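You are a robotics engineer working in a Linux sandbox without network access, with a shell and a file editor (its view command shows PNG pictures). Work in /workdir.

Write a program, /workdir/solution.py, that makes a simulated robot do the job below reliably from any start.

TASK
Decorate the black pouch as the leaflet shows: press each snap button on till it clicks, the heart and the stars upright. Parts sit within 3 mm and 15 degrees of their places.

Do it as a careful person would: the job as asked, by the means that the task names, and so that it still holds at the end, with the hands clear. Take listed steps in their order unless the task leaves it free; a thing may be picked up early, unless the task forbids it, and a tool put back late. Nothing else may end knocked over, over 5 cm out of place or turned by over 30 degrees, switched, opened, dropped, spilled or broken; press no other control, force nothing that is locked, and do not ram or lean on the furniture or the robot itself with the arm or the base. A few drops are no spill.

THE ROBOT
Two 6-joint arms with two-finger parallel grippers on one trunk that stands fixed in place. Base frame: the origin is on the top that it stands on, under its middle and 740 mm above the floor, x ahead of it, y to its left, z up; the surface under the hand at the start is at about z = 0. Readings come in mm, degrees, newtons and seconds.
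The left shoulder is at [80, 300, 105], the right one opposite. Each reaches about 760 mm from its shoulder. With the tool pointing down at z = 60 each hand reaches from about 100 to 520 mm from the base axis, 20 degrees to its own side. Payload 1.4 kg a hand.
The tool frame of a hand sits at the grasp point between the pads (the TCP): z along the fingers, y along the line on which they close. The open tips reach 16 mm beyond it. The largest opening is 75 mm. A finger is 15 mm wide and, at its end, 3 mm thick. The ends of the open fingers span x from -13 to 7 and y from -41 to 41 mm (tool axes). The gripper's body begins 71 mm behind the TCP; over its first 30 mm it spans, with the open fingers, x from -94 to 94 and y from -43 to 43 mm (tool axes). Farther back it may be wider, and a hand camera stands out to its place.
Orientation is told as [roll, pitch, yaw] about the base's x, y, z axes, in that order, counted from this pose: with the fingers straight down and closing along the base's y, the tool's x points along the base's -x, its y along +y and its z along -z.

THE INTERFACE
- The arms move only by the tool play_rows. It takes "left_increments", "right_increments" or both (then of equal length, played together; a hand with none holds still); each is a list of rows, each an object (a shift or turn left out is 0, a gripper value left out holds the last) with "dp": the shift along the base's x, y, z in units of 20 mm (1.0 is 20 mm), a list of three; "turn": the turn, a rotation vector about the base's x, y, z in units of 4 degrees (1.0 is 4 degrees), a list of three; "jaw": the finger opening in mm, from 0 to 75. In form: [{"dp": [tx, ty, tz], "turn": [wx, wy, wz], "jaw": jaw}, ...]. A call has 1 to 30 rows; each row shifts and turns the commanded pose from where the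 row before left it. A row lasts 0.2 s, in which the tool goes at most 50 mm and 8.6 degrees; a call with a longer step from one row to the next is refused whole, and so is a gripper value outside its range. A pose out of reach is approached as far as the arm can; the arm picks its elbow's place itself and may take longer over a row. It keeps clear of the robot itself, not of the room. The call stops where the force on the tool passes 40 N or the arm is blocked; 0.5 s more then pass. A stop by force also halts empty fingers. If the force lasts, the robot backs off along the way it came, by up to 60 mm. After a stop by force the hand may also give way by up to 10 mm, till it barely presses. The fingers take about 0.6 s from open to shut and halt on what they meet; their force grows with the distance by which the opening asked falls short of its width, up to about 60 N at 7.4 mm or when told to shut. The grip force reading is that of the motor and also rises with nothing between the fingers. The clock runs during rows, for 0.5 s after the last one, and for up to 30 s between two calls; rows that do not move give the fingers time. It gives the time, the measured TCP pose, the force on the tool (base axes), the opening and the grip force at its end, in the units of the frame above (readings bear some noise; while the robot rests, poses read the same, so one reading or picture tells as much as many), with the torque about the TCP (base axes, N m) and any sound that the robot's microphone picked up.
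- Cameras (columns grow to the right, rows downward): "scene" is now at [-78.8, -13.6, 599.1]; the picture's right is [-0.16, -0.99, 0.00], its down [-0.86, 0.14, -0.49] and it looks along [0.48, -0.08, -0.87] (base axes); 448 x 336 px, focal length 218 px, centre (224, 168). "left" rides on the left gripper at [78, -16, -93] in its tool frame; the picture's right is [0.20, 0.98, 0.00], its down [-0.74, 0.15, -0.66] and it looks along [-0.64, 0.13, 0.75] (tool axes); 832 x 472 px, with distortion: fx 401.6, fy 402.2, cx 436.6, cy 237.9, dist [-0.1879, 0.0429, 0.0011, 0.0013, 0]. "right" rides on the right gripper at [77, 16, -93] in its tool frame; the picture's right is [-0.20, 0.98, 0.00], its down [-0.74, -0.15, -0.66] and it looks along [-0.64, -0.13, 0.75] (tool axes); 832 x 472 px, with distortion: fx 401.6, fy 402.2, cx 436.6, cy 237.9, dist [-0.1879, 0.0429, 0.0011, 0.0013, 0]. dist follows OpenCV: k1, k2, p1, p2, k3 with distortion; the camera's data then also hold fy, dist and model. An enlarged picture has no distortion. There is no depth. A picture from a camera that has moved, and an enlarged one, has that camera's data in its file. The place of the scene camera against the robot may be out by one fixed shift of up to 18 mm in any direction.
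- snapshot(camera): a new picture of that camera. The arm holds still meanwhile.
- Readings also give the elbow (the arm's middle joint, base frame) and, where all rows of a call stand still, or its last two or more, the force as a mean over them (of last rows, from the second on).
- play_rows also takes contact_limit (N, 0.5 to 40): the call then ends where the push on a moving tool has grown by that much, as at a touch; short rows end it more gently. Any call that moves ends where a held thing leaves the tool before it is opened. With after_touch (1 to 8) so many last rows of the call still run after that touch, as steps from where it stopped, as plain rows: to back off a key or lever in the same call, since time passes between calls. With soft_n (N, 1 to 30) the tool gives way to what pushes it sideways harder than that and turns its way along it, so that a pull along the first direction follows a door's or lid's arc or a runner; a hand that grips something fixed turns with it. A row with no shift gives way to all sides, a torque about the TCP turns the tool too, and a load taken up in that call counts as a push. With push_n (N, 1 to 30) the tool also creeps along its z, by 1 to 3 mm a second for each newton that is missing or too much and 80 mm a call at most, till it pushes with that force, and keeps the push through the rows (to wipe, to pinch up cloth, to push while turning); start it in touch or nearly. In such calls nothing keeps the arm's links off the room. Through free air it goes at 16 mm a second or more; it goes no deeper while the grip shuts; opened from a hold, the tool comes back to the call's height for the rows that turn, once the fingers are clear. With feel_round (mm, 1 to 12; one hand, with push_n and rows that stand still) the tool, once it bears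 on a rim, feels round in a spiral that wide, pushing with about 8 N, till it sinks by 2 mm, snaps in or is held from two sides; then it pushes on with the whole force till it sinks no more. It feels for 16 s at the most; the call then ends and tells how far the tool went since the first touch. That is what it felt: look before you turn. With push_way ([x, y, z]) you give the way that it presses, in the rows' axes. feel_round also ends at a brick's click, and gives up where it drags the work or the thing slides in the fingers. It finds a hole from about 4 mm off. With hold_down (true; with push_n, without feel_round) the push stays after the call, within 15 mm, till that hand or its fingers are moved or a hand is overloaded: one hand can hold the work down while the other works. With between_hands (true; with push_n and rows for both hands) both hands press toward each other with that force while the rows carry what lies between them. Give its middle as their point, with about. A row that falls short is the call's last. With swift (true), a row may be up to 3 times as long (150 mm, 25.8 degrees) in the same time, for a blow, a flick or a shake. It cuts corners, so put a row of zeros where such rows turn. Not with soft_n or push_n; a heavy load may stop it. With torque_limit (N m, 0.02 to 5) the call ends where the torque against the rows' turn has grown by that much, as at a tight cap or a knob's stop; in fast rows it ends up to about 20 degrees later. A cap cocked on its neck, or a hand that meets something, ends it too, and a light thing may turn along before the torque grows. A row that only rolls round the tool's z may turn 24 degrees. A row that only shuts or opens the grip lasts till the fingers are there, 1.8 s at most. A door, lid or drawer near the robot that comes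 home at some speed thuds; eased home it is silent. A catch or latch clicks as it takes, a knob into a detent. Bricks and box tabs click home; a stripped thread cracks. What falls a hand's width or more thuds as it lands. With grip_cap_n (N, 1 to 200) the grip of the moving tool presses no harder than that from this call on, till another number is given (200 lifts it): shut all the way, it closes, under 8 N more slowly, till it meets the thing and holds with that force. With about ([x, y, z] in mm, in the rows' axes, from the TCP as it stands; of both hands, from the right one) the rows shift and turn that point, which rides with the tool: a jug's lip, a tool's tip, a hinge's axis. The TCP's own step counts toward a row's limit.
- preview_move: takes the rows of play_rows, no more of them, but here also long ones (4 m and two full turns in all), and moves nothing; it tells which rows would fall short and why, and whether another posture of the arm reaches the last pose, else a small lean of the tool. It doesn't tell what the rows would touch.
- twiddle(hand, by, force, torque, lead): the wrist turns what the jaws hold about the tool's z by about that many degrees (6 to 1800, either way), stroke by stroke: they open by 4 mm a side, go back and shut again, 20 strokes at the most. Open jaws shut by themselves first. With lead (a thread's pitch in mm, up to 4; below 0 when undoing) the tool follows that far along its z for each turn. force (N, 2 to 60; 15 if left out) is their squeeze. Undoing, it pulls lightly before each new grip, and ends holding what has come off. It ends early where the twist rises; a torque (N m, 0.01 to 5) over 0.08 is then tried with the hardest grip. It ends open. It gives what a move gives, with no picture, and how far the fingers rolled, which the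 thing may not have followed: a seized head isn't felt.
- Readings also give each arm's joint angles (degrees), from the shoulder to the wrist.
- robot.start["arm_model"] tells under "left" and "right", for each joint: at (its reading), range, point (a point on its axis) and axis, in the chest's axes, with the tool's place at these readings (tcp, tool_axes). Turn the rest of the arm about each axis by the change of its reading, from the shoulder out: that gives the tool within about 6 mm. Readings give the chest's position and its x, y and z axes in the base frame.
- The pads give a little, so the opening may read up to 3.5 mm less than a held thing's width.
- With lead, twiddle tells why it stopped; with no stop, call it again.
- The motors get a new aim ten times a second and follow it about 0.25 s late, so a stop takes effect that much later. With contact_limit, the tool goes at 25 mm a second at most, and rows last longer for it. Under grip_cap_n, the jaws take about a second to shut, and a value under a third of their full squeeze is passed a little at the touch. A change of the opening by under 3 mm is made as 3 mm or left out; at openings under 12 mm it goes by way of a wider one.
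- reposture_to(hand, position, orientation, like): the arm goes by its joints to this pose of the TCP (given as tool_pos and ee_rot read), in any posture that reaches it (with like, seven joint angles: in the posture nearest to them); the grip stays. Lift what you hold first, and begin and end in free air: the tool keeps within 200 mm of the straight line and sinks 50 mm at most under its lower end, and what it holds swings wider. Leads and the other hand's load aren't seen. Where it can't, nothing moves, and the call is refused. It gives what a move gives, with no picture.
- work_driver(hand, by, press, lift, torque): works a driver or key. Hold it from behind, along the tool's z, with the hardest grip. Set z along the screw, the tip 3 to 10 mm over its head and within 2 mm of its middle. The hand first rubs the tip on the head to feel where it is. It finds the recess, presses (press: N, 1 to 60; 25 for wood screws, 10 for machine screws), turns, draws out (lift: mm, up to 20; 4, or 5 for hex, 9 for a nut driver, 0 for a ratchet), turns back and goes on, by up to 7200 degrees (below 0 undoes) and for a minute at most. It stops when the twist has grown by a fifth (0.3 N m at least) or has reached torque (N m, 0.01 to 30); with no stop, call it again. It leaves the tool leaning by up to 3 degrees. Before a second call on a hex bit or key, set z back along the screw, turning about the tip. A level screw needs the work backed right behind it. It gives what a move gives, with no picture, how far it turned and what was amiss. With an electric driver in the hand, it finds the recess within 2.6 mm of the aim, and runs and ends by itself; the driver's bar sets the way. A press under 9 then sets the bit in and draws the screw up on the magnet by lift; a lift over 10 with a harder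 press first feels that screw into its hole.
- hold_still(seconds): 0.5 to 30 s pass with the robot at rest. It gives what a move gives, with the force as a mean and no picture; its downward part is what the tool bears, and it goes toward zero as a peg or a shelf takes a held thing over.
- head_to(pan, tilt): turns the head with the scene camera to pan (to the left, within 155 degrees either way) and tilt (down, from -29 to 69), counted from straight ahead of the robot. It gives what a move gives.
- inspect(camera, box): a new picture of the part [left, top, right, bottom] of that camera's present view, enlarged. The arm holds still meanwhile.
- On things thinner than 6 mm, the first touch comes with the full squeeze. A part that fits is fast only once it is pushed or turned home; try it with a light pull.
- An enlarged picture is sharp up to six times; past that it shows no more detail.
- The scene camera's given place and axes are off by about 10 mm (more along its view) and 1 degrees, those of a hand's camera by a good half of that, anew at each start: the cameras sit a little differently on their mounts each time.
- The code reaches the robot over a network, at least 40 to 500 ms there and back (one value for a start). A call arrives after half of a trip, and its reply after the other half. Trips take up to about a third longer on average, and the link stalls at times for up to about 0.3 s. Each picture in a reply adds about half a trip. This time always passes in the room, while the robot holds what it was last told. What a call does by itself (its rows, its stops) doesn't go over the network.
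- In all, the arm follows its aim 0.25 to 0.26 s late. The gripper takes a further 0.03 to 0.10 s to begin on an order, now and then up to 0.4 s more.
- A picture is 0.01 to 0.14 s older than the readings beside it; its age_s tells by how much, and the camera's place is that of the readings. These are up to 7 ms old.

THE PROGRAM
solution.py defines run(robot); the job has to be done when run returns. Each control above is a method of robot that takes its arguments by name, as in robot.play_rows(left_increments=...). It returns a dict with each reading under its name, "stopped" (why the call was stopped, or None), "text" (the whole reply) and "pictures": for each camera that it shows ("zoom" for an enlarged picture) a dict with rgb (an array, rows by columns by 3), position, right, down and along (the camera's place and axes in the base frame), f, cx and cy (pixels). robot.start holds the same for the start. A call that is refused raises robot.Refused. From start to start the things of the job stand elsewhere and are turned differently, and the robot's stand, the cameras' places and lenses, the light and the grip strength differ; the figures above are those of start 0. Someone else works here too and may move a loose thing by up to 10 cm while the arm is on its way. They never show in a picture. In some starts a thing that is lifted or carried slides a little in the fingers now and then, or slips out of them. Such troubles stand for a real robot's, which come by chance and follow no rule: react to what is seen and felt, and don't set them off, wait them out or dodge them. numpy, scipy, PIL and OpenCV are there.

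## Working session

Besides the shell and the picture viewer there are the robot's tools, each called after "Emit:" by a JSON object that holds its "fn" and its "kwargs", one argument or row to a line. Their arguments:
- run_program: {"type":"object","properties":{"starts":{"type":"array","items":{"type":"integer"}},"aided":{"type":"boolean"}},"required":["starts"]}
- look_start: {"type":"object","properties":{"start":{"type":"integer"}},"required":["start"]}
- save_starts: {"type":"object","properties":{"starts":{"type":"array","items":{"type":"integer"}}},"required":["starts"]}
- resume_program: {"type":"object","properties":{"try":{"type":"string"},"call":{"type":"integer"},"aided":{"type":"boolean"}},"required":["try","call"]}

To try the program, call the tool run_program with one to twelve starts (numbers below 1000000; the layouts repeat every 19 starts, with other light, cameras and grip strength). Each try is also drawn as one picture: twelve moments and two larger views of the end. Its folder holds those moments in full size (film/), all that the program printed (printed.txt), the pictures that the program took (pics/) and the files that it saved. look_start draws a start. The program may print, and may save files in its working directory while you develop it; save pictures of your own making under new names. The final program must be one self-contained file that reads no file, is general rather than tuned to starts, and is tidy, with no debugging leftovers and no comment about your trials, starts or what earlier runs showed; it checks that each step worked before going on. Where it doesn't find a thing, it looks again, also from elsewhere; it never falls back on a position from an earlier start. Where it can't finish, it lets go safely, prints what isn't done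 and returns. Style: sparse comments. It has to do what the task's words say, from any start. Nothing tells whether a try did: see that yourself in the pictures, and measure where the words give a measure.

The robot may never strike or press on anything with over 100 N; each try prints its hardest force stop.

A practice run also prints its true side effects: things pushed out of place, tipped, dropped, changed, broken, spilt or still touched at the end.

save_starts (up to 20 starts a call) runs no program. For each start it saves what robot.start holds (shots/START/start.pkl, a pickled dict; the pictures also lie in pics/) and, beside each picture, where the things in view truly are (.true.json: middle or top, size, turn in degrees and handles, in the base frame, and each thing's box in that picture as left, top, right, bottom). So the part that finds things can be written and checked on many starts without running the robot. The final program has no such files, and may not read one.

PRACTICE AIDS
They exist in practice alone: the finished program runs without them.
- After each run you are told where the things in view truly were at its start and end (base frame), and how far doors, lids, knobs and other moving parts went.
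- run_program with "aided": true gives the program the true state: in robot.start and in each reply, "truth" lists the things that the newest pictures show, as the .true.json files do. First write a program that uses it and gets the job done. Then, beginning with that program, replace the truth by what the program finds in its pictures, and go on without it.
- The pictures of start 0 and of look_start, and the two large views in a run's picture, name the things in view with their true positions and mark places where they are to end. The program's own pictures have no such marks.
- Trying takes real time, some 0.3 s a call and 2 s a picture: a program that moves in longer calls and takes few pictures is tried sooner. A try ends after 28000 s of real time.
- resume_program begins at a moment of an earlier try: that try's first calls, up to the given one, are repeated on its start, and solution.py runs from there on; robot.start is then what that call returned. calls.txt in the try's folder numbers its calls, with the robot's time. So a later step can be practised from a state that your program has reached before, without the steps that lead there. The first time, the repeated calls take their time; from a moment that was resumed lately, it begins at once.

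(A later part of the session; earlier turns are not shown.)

```bash
cd /workdir && cat src/a_geom.py src/c_finger.py
```

```text
"""Press the ten snap buttons on to the pouch, in the leaflet's order."""
from collections import namedtuple
from contextlib import suppress
from functools import cache
from itertools import product

import cv2
import numpy as np
from scipy import ndimage
from scipy.optimize import least_squares
from scipy.spatial.transform import Rotation

UP = np.array([0.0, 0.0, 1.0])
SIDE = {"left": 1, "right": -1}


# ---------------------------------------------------------------- poses (4 x 4, mm and degrees)

def frame(rot=None, pos=(0, 0, 0)):
    pose = np.eye(4)
    if rot is not None:
        pose[:3, :3] = rot
    pose[:3, 3] = pos
    return pose


def turn(vector):
    return Rotation.from_rotvec(np.asarray(vector, float), degrees=True).as_matrix()


def turn_of(rot):
    return Rotation.from_matrix(rot[:3, :3]).as_rotvec(degrees=True)


def rx(a):
    c, s = np.cos(np.radians(a)), np.sin(np.radians(a))
    return np.array([[1, 0, 0], [0, c, -s], [0, s, c]])


def ry(a):
    c, s = np.cos(np.radians(a)), np.sin(np.radians(a))
    return np.array([[c, 0, s], [0, 1, 0], [-s, 0, c]])


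def rz(a):
    c, s = np.cos(np.radians(a)), np.sin(np.radians(a))
    return np.array([[c, -s, 0], [s, c, 0], [0, 0, 1]])


def inv(pose):
    return frame(pose[:3, :3].T, -pose[:3, :3].T @ pose[:3, 3])


def apply(pose, points):
    return np.asarray(points, float) @ pose[:3, :3].T + pose[:3, 3]


def nudge(x):
    return frame(turn(x[3:6]), x[:3])


def twist(pose):
    return np.r_[pose[:3, 3], turn_of(pose)]


def shifted(pose, by):
    return frame(pose[:3, :3], pose[:3, 3] + by)


def wrap(a, period=360.0):
    return (a + period / 2) % period - period / 2


def heading(v):
    return np.degrees(np.arctan2(v[1], v[0]))


def norm(v):
    return np.linalg.norm(v, axis=-1)


def unit(v):
    return v / np.maximum(norm(v), 1e-9)[..., None]


def angle(a, b):
    return np.degrees(np.arccos(np.clip(unit(a) @ unit(b), -1, 1)))


def align(a, b):
    """The shortest turn that takes direction a to b."""
    return turn(unit(np.cross(a, b)) * angle(a, b))


def circle(n):
    a = np.arange(n) * 2 * np.pi / n
    return np.c_[np.cos(a), np.sin(a), np.zeros(n)]


# ---------------------------------------------------------------- arm kinematics

DOWN = np.diag([-1.0, 1.0, -1.0])
UPPER, FORE, BEND, WRIST = 264.0, 252.3, 13.77, 74.0
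TCP = np.array([44.0, 0.0, 166.3])


def foot(hand):
    return np.array([60.0, 300.0 * SIDE[hand], 0.0])


def links(hand, q):
    """Shoulder, elbow, wrist, hand root and tool pose; q is azimuth, three pitches, sway and roll."""
    plane = rz(q[0])
    shoulder = foot(hand) + plane @ [20.0, 0, 105.0]
    elbow = shoulder + UPPER * plane @ ry(q[1])[:, 2]
    wrist = elbow + FORE * plane @ ry(q[1] + q[2] - BEND)[:, 2]
    root = wrist + WRIST * plane @ ry(q[1] + q[2] + q[3])[:, 2]
    rot = plane @ ry(q[1] + q[2] + q[3] - 180) @ rx(q[4]) @ rz(q[5]) @ DOWN
    return shoulder, elbow, wrist, root, frame(rot, root + rot @ TCP)


def tool_at(hand, q):
    return links(hand, q)[4]


def joints_for(hand, pose):
    """Joint angles for a tool pose, or None beyond the arm's length."""
    root = pose[:3, 3] - pose[:3, :3] @ TCP - foot(hand)
    azimuth = heading(root)
    m = rz(-azimuth) @ pose[:3, :3] @ DOWN
    pitch = np.degrees(np.arctan2(m[0, 2], m[2, 2]))
    sway = np.degrees(np.arcsin(np.clip(-m[1, 2], -1, 1)))
    roll = np.degrees(np.arctan2(m[1, 0], m[1, 1]))
    out, _, high = rz(-azimuth) @ root + WRIST * ry(pitch)[:, 2] - [20.0, 0, 105.0]
    span = np.hypot(out, high)
    if not 60 < span < UPPER + FORE - 2:
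        return None
    inner = np.degrees(np.arccos((UPPER ** 2 + span ** 2 - FORE ** 2) / (2 * UPPER * span)))
    fold = np.degrees(np.arccos((span ** 2 - UPPER ** 2 - FORE ** 2) / (2 * UPPER * FORE)))
    shoulder, elbow = np.degrees(np.arctan2(out, high)) - inner, fold + BEND
    return np.array([azimuth, shoulder, elbow, pitch + 180 - shoulder - elbow, sway, roll])


# ---------------------------------------------------------------- pictures

class View:
    """A picture; pose is the camera's, as read."""

    def __init__(self, pic):
        self.rgb = np.asarray(pic["rgb"], np.float32)
        self.grey = self.rgb.mean(2)
        axes = np.c_[pic["right"], pic["down"], pic["along"]]
        self.pose = frame(Rotation.from_matrix(axes).as_matrix(), pic["position"])
        self.f = np.array([pic["f"], pic.get("fy", pic["f"])], float)
        self.centre = np.array([pic["cx"], pic["cy"]], float) - 0.5
        self.dist = np.asarray(pic.get("dist", np.zeros(5)), float)
        self.size = np.array(self.grey.shape[::-1])

    def bend(self, x, y):
        k1, k2, p1, p2, k3 = self.dist
        r2 = x * x + y * y
        gain = 1 + r2 * (k1 + r2 * (k2 + r2 * k3))
        return np.stack([x * gain + 2 * p1 * x * y + p2 * (r2 + 2 * x * x),
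                         y * gain + 2 * p2 * x * y + p1 * (r2 + 2 * y * y)], -1)

    def project(self, points):
        """Pixels of points given in the camera's frame."""
        depth = np.maximum(points[..., 2], 1.0)
        return self.bend(points[..., 0] / depth, points[..., 1] / depth) * self.f + self.centre

    def rays(self, pixels):
        goal = (np.asarray(pixels, float) - self.centre) / self.f
        xy = goal.copy()
        for _ in range(25 if self.dist.any() else 0):
            xy += goal - self.bend(xy[..., 0], xy[..., 1])
        return np.concatenate([xy, np.ones_like(xy[..., :1])], -1)

    def shows(self, pixels, margin=2):
        return ((pixels >= margin) & (pixels <= self.size - 1 - margin)).all(-1)

    def sample(self, image, pixels):
        at = np.clip(pixels, -9, 9999).astype(np.float32)
        return cv2.remap(image, at[..., 0], at[..., 1], cv2.INTER_LINEAR, borderMode=cv2.BORDER_REPLICATE)


def on_plane(camera, rays, height):
    """Where rays of a camera meet the plane z = height of the frame that its pose is given in."""
    way = rays @ camera[:3, :3].T
    return camera[:3, 3] + way * ((height - camera[2, 3]) / np.minimum(way[..., 2:], -1e-6))


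def grid(middle, half, step, height):
    x = np.arange(-half[0], half[0] + step / 2, step) + middle[0]
    y = np.arange(-half[1], half[1] + step / 2, step) + middle[1]
    xx, yy = np.meshgrid(x, y)
    return np.dstack([xx, yy, np.full_like(xx, height)])


def peaks(profiles):
    """Place (in samples, between them too) and height of each row's maximum."""
    rows = np.arange(len(profiles))
    best = profiles.argmax(1)
    at = np.clip(best, 1, profiles.shape[1] - 2)
    a, b, c = (profiles[rows, at + k] for k in (-1, 0, 1))
    place = at + np.clip(0.5 * (a - c) / np.minimum(a - 2 * b + c, -1e-6), -1, 1)
    return place, np.where(best == at, b, 0)


def settle(misses, x, spread, sigma, rounds=5):
    """Robust least squares, with x held to zero within spread."""
    spread = np.asarray(spread, float)
    for _ in range(rounds):
        miss = misses(x)
        slope = np.array([misses(x + d) - miss for d in np.eye(len(x)) * 1e-3]).T * 1e3
        w = 1 / np.hypot(sigma, miss / 1.5)
        x = x - np.linalg.lstsq(np.r_[slope * w[:, None], np.diag(1 / spread)], np.r_[miss * w, x / spread], rcond=None)[0]
    return x


def find_edges(view, image, pose, points, normals, reach, least):
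    """Where the image falls most steeply along each outline normal, within reach (mm)."""
    local = apply(pose, points)
    scale = view.f[0] / local[:, 2].mean()
    step = max(0.5, reach * scale / 20)
    gap = max(2, int(round(0.25 * scale / step)))
    across = np.arange(-int(reach * scale / step) - gap - 1, int(reach * scale / step) + gap + 2) * step
    middle = view.project(local)
    pixels = middle[:, None] + across[:, None] * normals[:, None]
    profile = ndimage.gaussian_filter1d(view.sample(image, pixels), gap / 2, axis=1, mode="nearest")
    fall = profile[:, :-2 * gap] - profile[:, 2 * gap:]
    place, height = peaks(fall * (1 - 0.3 * (across[gap:-gap] / across[-gap - 1]) ** 2))
    found = middle + (across[gap] + place * step)[:, None] * normals
    return found, (height > least) & view.shows(found), scale


def fit_outline(view, image, pose, outline, reaches, spread, least, prior=None):
    """Move a thing (posed in the camera's frame) till its outline lies on edges. Gives the share that does."""
    prior = pose if prior is None else prior
    for reach in reaches:
        points, normals = outline(pose)
        if len(points) < 12:
            return pose, 0.0
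        found, seen, scale = find_edges(view, image, pose, points, normals, reach, least)
        if seen.sum() < 10:
            return pose, 0.0

        def misses(x):
            return ((view.project(apply(prior @ nudge(x), points[seen])) - found[seen]) * normals[seen]).sum(1) / scale

        x = settle(misses, twist(inv(prior) @ pose), spread, 0.2 * reach, 3)
        pose = prior @ nudge(x)
    return pose, (np.abs(misses(x)) < max(0.25, 0.8 / scale)).sum() / len(points)


def picture_normals(view, pose, points, along, outward):
    here = view.project(apply(pose, points))
    way = unit(view.project(apply(pose, points + 0.1 * along)) - here)
    normals = np.c_[way[:, 1], -way[:, 0]]
    out = view.project(apply(pose, points + 0.1 * outward)) - here
    return normals * np.where((normals * out).sum(1) < 0, -1, 1)[:, None]


# ---------------------------------------------------------------- the fingers (x, outward from the pad, z in the tool's frame)

TIP = 16.0
FINGER_END = np.array([(7, 0, 15.05), (7, 2.86, 15.9), (-3.8, 0, 15.05), (-3.8, 2.86, 15.9),
                       (7, 0, 0), (7, 5.6, 0), (-17.6, 0, 0), (-17.6, 5.6, 0)])
FINGER_ROOT = np.array([(7.5, 0, -9), (7.5, 8, -9), (8, 0, -45), (8, 28, -45), (-40, 0, -20), (-40, 12, -20)], float)


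def finger(corners, gap, side):
    return (corners + [0, gap / 2, 0]) * [1, side, 1]


def hull_of(pixels):
    return cv2.convexHull(pixels.astype(np.float32), returnPoints=False)[:, 0]


def finger_outline(view, tool, gap, sides=(-1, 1)):
    points, normals = [], []
    for side in sides:
        corners = finger(FINGER_END, gap, side)
        pixels = view.project(apply(tool, corners))
        hull = hull_of(pixels)
        for a, b in zip(hull, np.roll(hull, -1)):
            if max(corners[a, 2], corners[b, 2]) > 1:
                t = np.linspace(0.25, 0.75, 5) if abs(corners[a, 1] - corners[b, 1]) > 1 > abs(
                    corners[a, 2] - corners[b, 2]) else np.linspace(0.1, 0.9, 14)
                way = unit(pixels[b] - pixels[a])
                out = np.array([way[1], -way[0]])
                points.append(corners[a] + t[:, None] * (corners[b] - corners[a]))
                normals.append(np.tile(out * np.sign(out @ (pixels[a] - pixels.mean(0))), (len(t), 1)))
    return np.concatenate(points), np.concatenate(normals)


def behind_fingers(view, tool, gap, pixels, margin):
    """At which pixels a finger may hide, within margin (pixels), what lies between the pads."""
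    covered = np.zeros(len(pixels), bool)
    for side in (-1, 1):
        if side * inv(tool)[1, 3] < gap / 2 - 4:
            continue
        corners = view.project(apply(tool, finger(np.r_[FINGER_END, FINGER_ROOT], gap, side)))
        hull = corners[hull_of(corners)]
        way = unit(np.roll(hull, -1, 0) - hull)
        out = np.c_[way[:, 1], -way[:, 0]]
        out *= np.sign(((hull - hull.mean(0)) * out).sum(1))[:, None]
        covered |= (((pixels[:, None] - hull) * out).sum(2) < margin).all(1)
    return covered


def fit_fingers(view, tool, gap):
    """The tool's true pose in its camera's frame, from the fingertips against something light."""
    dark = -view.grey / np.percentile(view.grey, 70)
    scale = view.f[0] / norm(tool[:3, 3])
    shifts = grid((0, 0), (20, 20), 0.4, 0)[..., :2].reshape(-1, 1, 2) * scale
    tips, seen = [], []
    for side in (-1, 1):
        points, normals = finger_outline(view, tool, gap, [side])
        pixels = view.project(apply(tool, points)) + shifts
        step = view.sample(dark, pixels - 0.6 * scale * normals) - view.sample(dark, pixels + 0.6 * scale * normals)
        end = points[:, 2] > 15
        step = np.clip(step, -0.4, 0.4)
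        tips.append(finger(FINGER_END[0], gap, side))
        seen.append(view.project(apply(tool, tips[-1])) + shifts[(step.mean(1) + step[:, end].mean(1)).argmax(), 0])
    spread = [12, 12, 12, 0.6, 0.6, 0.6]
    x = settle(lambda x: (view.project(apply(tool @ nudge(x), tips)) - seen).ravel() / scale, np.zeros(6), spread, 0.5, 8)
    return fit_outline(view, dark, tool @ nudge(x), lambda pose: finger_outline(view, pose, gap),
                       (1.5, 1.0, 0.7), spread, 0.08, tool)
```

```bash
cd /workdir && cat src/d_button.py
```

```text
# ---------------------------------------------------------------- the buttons (origin at the stud's end, z through the face, y upright)

STUD, HEART_LEAN = 3.0, 18.0
MAT = np.array([0.82, 0.94, 1.0])
COLOURS = {"red": (352, 20, 0.45), "orange": (26, 15, 0.45), "yellow": (47, 14, 0.45), "green": (108, 34, 0.4),
           "teal": (176, 20, 0.52), "blue": (216, 22, 0.55), "purple": (263, 28, 0.36),
           "heart": (332, 20, 0.24), "star": (44, 26, 0.14)}


def hue_map(view, balance):
    hsv = cv2.cvtColor(view.rgb * balance.astype(np.float32), cv2.COLOR_RGB2HSV)
    return hsv[..., 0], hsv[..., 1] * hsv[..., 2] / (hsv[..., 2] + 25), hsv[..., 2]


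def colour_maps(hues, kind):
    """The pixels that have a button's colour; for gold, once more without the pale ones, such as wood."""
    hue, width, least = COLOURS[kind]
    return [(np.abs(wrap(hues[0] - hue)) < width) & (hues[1] > pale) for pale in (least, 0.42)[:1 + (kind == "star")]]


def chroma_map(view, kind):
    """How far each pixel leans toward a button's hue; unlike colour_maps it keeps edges in their place."""
    way = np.cos(np.radians(COLOURS[kind][0] - np.array([0, 120, 240])))
    return cv2.GaussianBlur(view.rgb @ way.astype(np.float32), (0, 0), 0.8)


def mat_balance(view, camera, places):
    """Colour gains that take out a camera's cast, going by places where there is mostly mat."""
    pixels = view.project(apply(inv(camera), places))
    colours = view.sample(view.rgb, pixels[None])[0][view.shows(pixels)] + 6
    if len(colours) < 50:
        return np.ones(3)
    colours = colours[colours.sum(1) > 0.6 * np.percentile(colours.sum(1), 90)]
    blue = np.log(colours[:, 2] / colours[:, 0])
    gain = MAT / np.median(colours[np.abs(blue - np.percentile(blue, 70, method="nearest")) < 0.04], 0)
    return gain / gain.mean()


def tints(view, balance):
    """How much bluer and greener than the mat each pixel is, and its brightness, as logarithms."""
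    r, g, b = np.log((cv2.GaussianBlur(view.rgb, (0, 0), 0.7) + 6) * balance / MAT).transpose(2, 0, 1)
    return b - r, g - (r + b) / 2, (r + g + b) / 3


def mat_map(tint):
    tinted = (np.abs(tint[0] - 0.02) < 0.085) & (np.abs(tint[1]) < 0.04)
    return tinted & (tint[2] > np.percentile(tint[2][tinted], 75) - 0.9) if tinted.any() else tinted


def metal_map(tint):
    """The pixels that may show bare metal, which is redder than the mat but has little colour."""
    mat = mat_map(tint)
    grey = (tint[0] / 2 + tint[1] < -0.055) & (ndimage.maximum_filter(np.abs(tint[0]), 5) < 0.6)
    return grey & (tint[2] > np.median(tint[2][mat] if mat.any() else tint[2]) - 1.3)


def rings(outline, levels):
    return np.array([outline * [scale, scale, 0] + [0, 0, z] for scale, z in levels])


def ring_axes(ring):
    along = unit(np.roll(ring, -1, 0) - np.roll(ring, 1, 0))
    return along, np.cross(along, UP)


def stack_outline(view, pose, stack):
    """The silhouette of like rings, one over the other."""
    along, out = ring_axes(stack[0])
    normals = picture_normals(view, pose, stack[len(stack) // 2], along, out)
    level = (view.project(apply(pose, stack)) * normals).sum(-1).argmax(0)
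    return stack[level, np.arange(len(level))], normals


class Shape:
    """layers holds (rings, coloured) from the stud up."""

    def __init__(self, layers, period, rim):
        self.layers, self.period = layers, period
        stud = rings(circle(8), [(2.8, 0)])[0]
        self.hull = np.concatenate([stud, *rings(rim, [(1, STUD)]), *(s.reshape(-1, 3) for s, _ in layers)])
        self.middle = np.array([0, 0, 8.0])

    def draw(self, view, pose, low, scale, size):
        canvas = np.zeros((size, size), np.uint8)
        for stack, coloured in self.layers[::1 if inv(pose)[2, 3] > 8 else -1]:
            pixels = np.clip((view.project(apply(pose, stack)) - low) * scale * 16, -3e4, 3e4).astype(np.int32)
            if self.period == 0:
                cv2.fillConvexPoly(canvas, cv2.convexHull(pixels.reshape(-1, 2)), coloured, shift=4)
                continue
            for t in np.linspace(0, 1, 9):
                cv2.fillPoly(canvas, [(pixels[0] * (1 - t) + pixels[-1] * t).astype(np.int32)], coloured, shift=4)
        return canvas

    def outline(self, view, pose):
        stack, eye = self.layers[-1][0], inv(pose)[:3, 3]
        points, normals = stack_outline(view, pose, stack)
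        if self.period:
            keep = self.smooth
            if self is STAR:
                # Gold seen at a grazing angle mirrors the dark.
                facing = (ring_axes(stack[0])[1] * unit(eye - points)).sum(1)
                keep = keep & ((facing < 0) | (facing > 0.3))
            points, normals = points[keep], normals[keep]
            if self is STAR and abs(unit(eye - self.middle)[2]) < 0.5:
                ridges = rings(stack[0, ::16], [(0.97, z) for z in np.linspace(5, 12, 8)]).reshape(-1, 3)
                points, normals = np.r_[points, ridges], np.r_[normals, picture_normals(view, pose, ridges, UP, ridges * [1, 1, 0])]
            scale = 3 * pose[2, 3] / view.f[0]
            low = view.project(apply(pose, self.middle)) - 72 / scale
            beside = (view.project(apply(pose, points)) - low) * scale + 2.5 * normals
            keep = view.sample(self.draw(view, pose, low, scale, 144), beside[None])[0] == 0
            return points[keep], normals[keep]
        if eye[2] < 0.2 * norm(eye):
            points, normals = points[:0], normals[:0]
        for ring, way in zip(self.layers[1][0], (-1, 1)):
            along, out = ring_axes(ring)
            near = (out * unit(eye - ring)).sum(1) > 0.2
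            if near.any():
                points = np.r_[points, ring[near]]
                normals = np.r_[normals, picture_normals(view, pose, ring[near], along[near], way * UP)]
        return points, normals


def round_shape(band=(5.35, 10.35), dome=(8.92, 11.45, 4.47)):
    radius, centre, height = dome
    cap = [(radius * np.cos(a), centre + height * np.sin(a)) for a in np.linspace(0.135, 1.35, 10)]
    ring = circle(64)
    return Shape([(rings(ring, [(10, STUD), (10, band[0])]), 0), (rings(ring, [(10.05, band[0]), (10.05, band[1])]), 1),
                  (rings(ring, [(10, band[1]), (10, centre)]), 0), (rings(ring, cap), 1)], 0, ring * 10)


def star_shape(outer=14.15, inner=6.8, levels=((1, 3.95), (1, 12.05), (0.96, 13.2))):
    corners = circle(10) @ rz(90).T * np.tile([outer, inner], 5)[:, None]
    t = np.arange(8)[:, None] / 8
    ring = np.concatenate([a + t * (b - a) for a, b in zip(corners, np.roll(corners, -1, 0))])
    shape = Shape([(rings(ring, levels), 1)], 72, ring)
    shape.smooth = np.arange(80) % 8 > 0
    return shape


def heart_ring(width, height, lift):
    t = np.linspace(0, 2 * np.pi, 2000)
    curve = np.c_[-width * np.sin(t) ** 3, height * (13 * np.cos(t) - 5 * np.cos(2 * t) - 2 * np.cos(3 * t) - np.cos(4 * t)) / 16]
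    length = np.r_[0, np.cumsum(norm(np.diff(curve, axis=0)))]
    at = np.arange(80) * length[-1] / 80
    return np.c_[np.interp(at, length, curve[:, 0]), np.interp(at, length, curve[:, 1]) + lift, np.zeros(80)]


def heart_shapes():
    """The heart as its pink face shows it, and as its metal back does."""
    body, face = heart_ring(13.6, 13.6, 2.1), heart_ring(12.95, 12.75, 2.5)
    shapes = (Shape([(rings(body, [(1, STUD), (1, 11.0)]), 0), (rings(face, [(1, 10.5), (0.91, 13.5)]), 1)], 360, body),
              Shape([(rings(body, [(1, STUD), (1, STUD + 0.3)]), 1)], 360, body))
    for shape in shapes:
        shape.smooth = np.abs(wrap(np.arange(80), 40)) > 2
    return shapes


ROUND, STAR = round_shape(), star_shape()
HEART, HEART_BACK = heart_shapes()
SHAPES = {**dict.fromkeys(COLOURS, ROUND), "star": STAR, "heart": HEART}


def shape_seen(kind, pose):
    """The shape that a button at a pose in the camera's frame shows."""
    return HEART_BACK if kind == "heart" and inv(pose)[2, 3] < 0 else SHAPES[kind]


def contrasts(view, kind, shape):
    """Images in which a shape may stand out from what is round it."""
    return [chroma_map(view, kind)] + [sign * cv2.GaussianBlur(view.grey, (0, 0), 0.8) for sign in (1, -1) if shape is HEART_BACK]


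def stud_side(view, pose, known=False):
    """A star has the same outline from both sides; gives its pose with the stud where the picture shows it.
    A known pose is turned over only by a plain view."""
    def colours(at, points):
        return np.log(view.sample(view.rgb, view.project(apply(at, points))[None])[0] + 12)

    stud = rings(circle(16), [(r, z) for r in (0.8, 1.6, 2.4) for z in (0.5, 1.5, 2.5)]).reshape(-1, 3)
    facing = unit(inv(pose)[:3, 3] - STAR.middle)[2]
    both = pose, pose @ frame(ry(180), (0, 0, 17.15))
    near, far = both if facing < 0 else both[::-1]
    middle, face = (np.median(colours(near, points) @ [1, 0, -1]) for points in (stud, circle(24) * 5.8 + 4 * UP))
    if face > (0.25 if abs(facing) > 0.35 else 0.5) and abs(facing) > 0.3:
        return near if middle < 0.45 * face else far
    if known:
        return pose
    glint, other = (colours(at, stud).mean(1).std() for at in (near, far))
    return near if glint > (other if abs(facing) < 0.3 else 0.22) else far


def lying_turns(shape, tipped):
    """Ways in which a button may lie on the table."""
    spins = np.arange(0, shape.period or 1, 12)
    if not tipped:
        return [rz(spin) @ rx(-HEART_LEAN * (shape is HEART)) for spin in spins]
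    turns = [lean @ rz(spin) for lean in (np.eye(3), rx(180), *(turn(20 * way) for way in circle(10))) for spin in spins]
    turns += [rz(a) @ rx(90) @ rz(spin) for a in range(0, 360, 15) for spin in spins[::6 if shape is STAR else 3]]
    return turns + [rz(a) @ rx(lean) @ rz(spin) for lean in (45, 65, 135) for a in range(0, 360, 30) for spin in spins[::3]]


def lean_of(pose):
    return angle(pose[:3, 2], UP)


def bottom(kind, pose):
    return apply(pose, SHAPES[kind].hull)[:, 2].min()


def unsteady(pose):
    """A doubt about a pose in which a button rests only if it leans on something."""
    return 0.1 * (35 < lean_of(pose) < 72 or 112 < lean_of(pose) < 160)


class Blob:
    """A patch of one colour in a picture, to be compared with a shape."""
    SIZE = 72

    def __init__(self, view, mask, depth):
        self.view = view
        self.middle = np.array([columns.mean(), rows.mean()])
        self.scale = self.SIZE / 54 * depth / view.f[0] / norm(view.rays(self.middle))
        self.low = self.middle - self.SIZE / 2 / self.scale
        self.pixels = grid((35.5, 35.5), (35.5, 35.5), 1, 0)[..., :2] / self.scale + self.low
        self.mask = view.sample(mask.astype(np.float32), self.pixels) > 0.5
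        self.hidden = ~view.shows(self.pixels, 0)

    def draw(self, shape, pose):
        return (shape.draw(self.view, pose, self.low, self.scale, self.SIZE) > 0) & ~self.hidden

    def overlap(self, shape, pose):
        drawn = self.draw(shape, pose)
        return (drawn & self.mask).sum() / max(1, (drawn | (self.mask & ~self.hidden)).sum())

    def centred(self, shape, pose):
        """The pose shifted so that the shape's picture has the blob's middle."""
        rows, columns = np.nonzero(self.draw(shape, pose))
        if len(rows) < 10:
            return pose
        off = np.diff(self.view.rays([np.array([columns.mean(), rows.mean()]) / self.scale + self.low, self.middle]), axis=0)[0]
        return shifted(pose, off * pose[2, 3])


def fit_button(view, image, shape, pose, spread, fingers=None, reaches=(1.5, 1.0, 0.6, 0.5), search=3.0):
    """Fit a shape to a chroma map. fingers is the tool in the camera's frame and its opening."""
    about = frame(None, shape.middle)

    def outline(at):
        at = at @ inv(about)
        points, normals = shape.outline(view, at)
        free = np.ones(len(points), bool)
        if fingers:
            free = ~behind_fingers(view, *fingers, view.project(apply(at, points)), 0.8 * view.f[0] / at[2, 3])
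        return points[free] - shape.middle, normals[free]

    pose = pose @ about
    spread = np.r_[spread[:5], spread[5] if shape.period else 0.01]
    points, normals = outline(pose)
    if len(points) < 12:
        return pose @ inv(about), 0.0
    scale = view.f[0] / pose[2, 3]
    shifts = grid((0, 0), (search, search), 0.4, 0).reshape(-1, 1, 3)
    pixels = view.project(apply(pose, points)) + shifts[..., :2] * scale
    steps = view.sample(image, pixels - 0.6 * scale * normals) - view.sample(image, pixels + 0.6 * scale * normals)
    best = (np.sign(steps) * np.sqrt(np.abs(steps))).mean(1).argmax()
    least = max(4.0, 0.08 * np.percentile(steps[best], 80))
    pose, share = fit_outline(view, image, shifted(pose, shifts[best, 0]), outline, reaches, spread, least)
    return pose @ inv(about), share


def measure_button(view, image, mask, shape, camera, floor=0.0, tipped=False):
    """The pose (in the camera's frame) of the button that a mask shows, and how well it fits, up to 1."""
    place = on_plane(camera, view.rays([columns.mean(), rows.mean()]), floor + 10)
    blob = Blob(view, mask, apply(inv(camera), place)[2])
    guesses = []
    for rot in lying_turns(shape, tipped):
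        pose = blob.centred(shape, inv(camera) @ frame(rot, place - rot @ shape.middle))
        guesses.append((blob.overlap(shape, pose) - unsteady(camera @ pose), pose))
    fits = []
    for _, pose in sorted(guesses, key=lambda guess: -guess[0])[:8 if tipped else 5]:
        pose, share = fit_button(view, image, shape, pose, [8, 8, 8, *(3 * [7] if tipped else [2, 2, 6])], reaches=(3, 2, 1.5, 1, 0.6, 0.5), search=1.6)
        fits.append((0.5 * share + 0.5 * blob.overlap(shape, pose) - unsteady(camera @ pose), pose))
    quality, pose = max(fits, key=lambda fit: fit[0])
    return pose, quality


def heart_backs(view, camera, middle, reach, floor):
    """The best matches round a middle for the outline of a heart that lies on its face, as score and pose.
    Its metal back may be lighter or darker than what is round it, so the edges' directions are doubled."""
    step, ring = 0.6, HEART_BACK.layers[0][0][0]
    cells = grid(middle, (reach + 17, reach + 17), step, floor + 11)
    pixels = view.project(apply(inv(camera), cells))
    down, along = np.gradient(cv2.GaussianBlur(np.log(view.sample(view.rgb, pixels) + 12), (0, 0), 1), axis=(0, 1))
    edges = ((along + 1j * down) ** 2).mean(2) * view.shows(pixels)
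    edges = (edges / (np.abs(edges) + 0.012 ** 2)).astype(np.complex64)
    turns, scores = [rz(spin) @ rx(180) for spin in range(0, 360, 12)], []
    for rot in turns:
        kernel = np.zeros((57, 57), np.complex64)
        columns, rows = np.round(ring @ rot[:2].T / step).astype(int).T + 28
        np.add.at(kernel, (rows, columns), (ring_axes(ring)[1] @ rot.T @ [1, 1j, 0]) ** 2 / len(ring))
        scores.append(sum(cv2.filter2D(part(edges), -1, part(kernel), borderType=cv2.BORDER_CONSTANT) for part in (np.real, np.imag)))
    best, which = np.max(scores, 0), np.argmax(scores, 0)
    tops = best == ndimage.maximum_filter(best, 35)
    return [(best[tops][k], frame(turns[which[tops][k]], cells[tops][k] + STUD * UP)) for k in np.argsort(-best[tops])[:3]]


def measure_back(view, camera, place, floor):
    """As measure_button, for a heart that lies on its face near a place."""
    score, guess = heart_backs(view, camera, place, 16, floor)[0]
    spread = [8, 8, 8, *[6 if floor else 2] * 2, 6]
    pose, share = max((fit_button(view, image, HEART_BACK, inv(camera) @ guess, spread, None, (2, 1.5, 1, 0.6, 0.5), 1.2)
                       for image in contrasts(view, "heart", HEART_BACK)), key=lambda fit: fit[1])
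    return pose, (score + share) / 2


def patches(image, close):
    """The labels of a colour map's patches, gaps of close pixels bridged, and the largest ones' labels."""
    solid = image.astype(np.uint8)
    size = 2 * int(close / 2) + 1
    joined = cv2.dilate(solid, cv2.getStructuringElement(cv2.MORPH_ELLIPSE, (size, size)))
    count, labels = cv2.connectedComponents(joined)
    labels *= solid
    areas = np.bincount(labels.ravel(), minlength=count)
    return labels, [k for k in 1 + np.argsort(-areas[1:])[:60] if areas[k] > 5]


def colour_spots(view, camera, image, height):
    """Place, area and breadth (mm, across the line of sight) of each patch, were it at that height."""
    labels, largest = patches(image, 1.5 * view.f[0] / camera[2, 3] + 1)
    boxes = ndimage.find_objects(labels)
    for k in largest:
        rows, columns = boxes[k - 1]
        pixels = np.argwhere(labels[rows, columns] == k)[:, ::-1] + [columns.start, rows.start]
        rays = view.rays(pixels.mean(0) + [(0, 0), (1, 0), (0, 1)])
        place = on_plane(camera, rays[0], height)
        if norm(place - camera[:3, 3]) < 1300:
            axes = (unit(rays[1:]) - unit(rays[0])) * norm(place - camera[:3, 3])
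            yield place, len(pixels) * norm(np.cross(*axes)), 2 * norm((pixels - pixels.mean(0)) @ axes).max()


def spot_buttons(view, camera, balance):
    """What may be buttons, as kind, place, likeness in size and the share of mat around it."""
    hues, tint = hue_map(view, balance), tints(view, balance)
    mat = mat_map(tint).astype(np.float32)
    # Face down, a button shows its metal back, and a round one a crescent of its colour.
    maps = [([kind], image, 1.0) for kind in COLOURS for image in colour_maps(hues, kind)]
    maps += [(COLOURS, metal_map(tint), 0.24), (["heart"], ndimage.binary_opening((mat == 0) & (hues[1] < 0.4)), 0.24)]
    for kinds, image, weight in maps:
        for place, size, breadth in colour_spots(view, camera, image, 10):
            crescent = weight == 1 and SHAPES[kinds[0]] is ROUND and size > 14 and 14 < breadth < 26
            if crescent or (40 < size < 750 and breadth < 46):
                around = view.project(apply(inv(camera), place * [1, 1, 0] + circle(24) * 30))
                likeness = max(weight * np.exp(-0.5 * (np.log(size / 300) / 0.7) ** 2), 0.29 * crescent)
                yield from ((kind, place, likeness, view.sample(mat, around[None]).mean()) for kind in kinds)
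```

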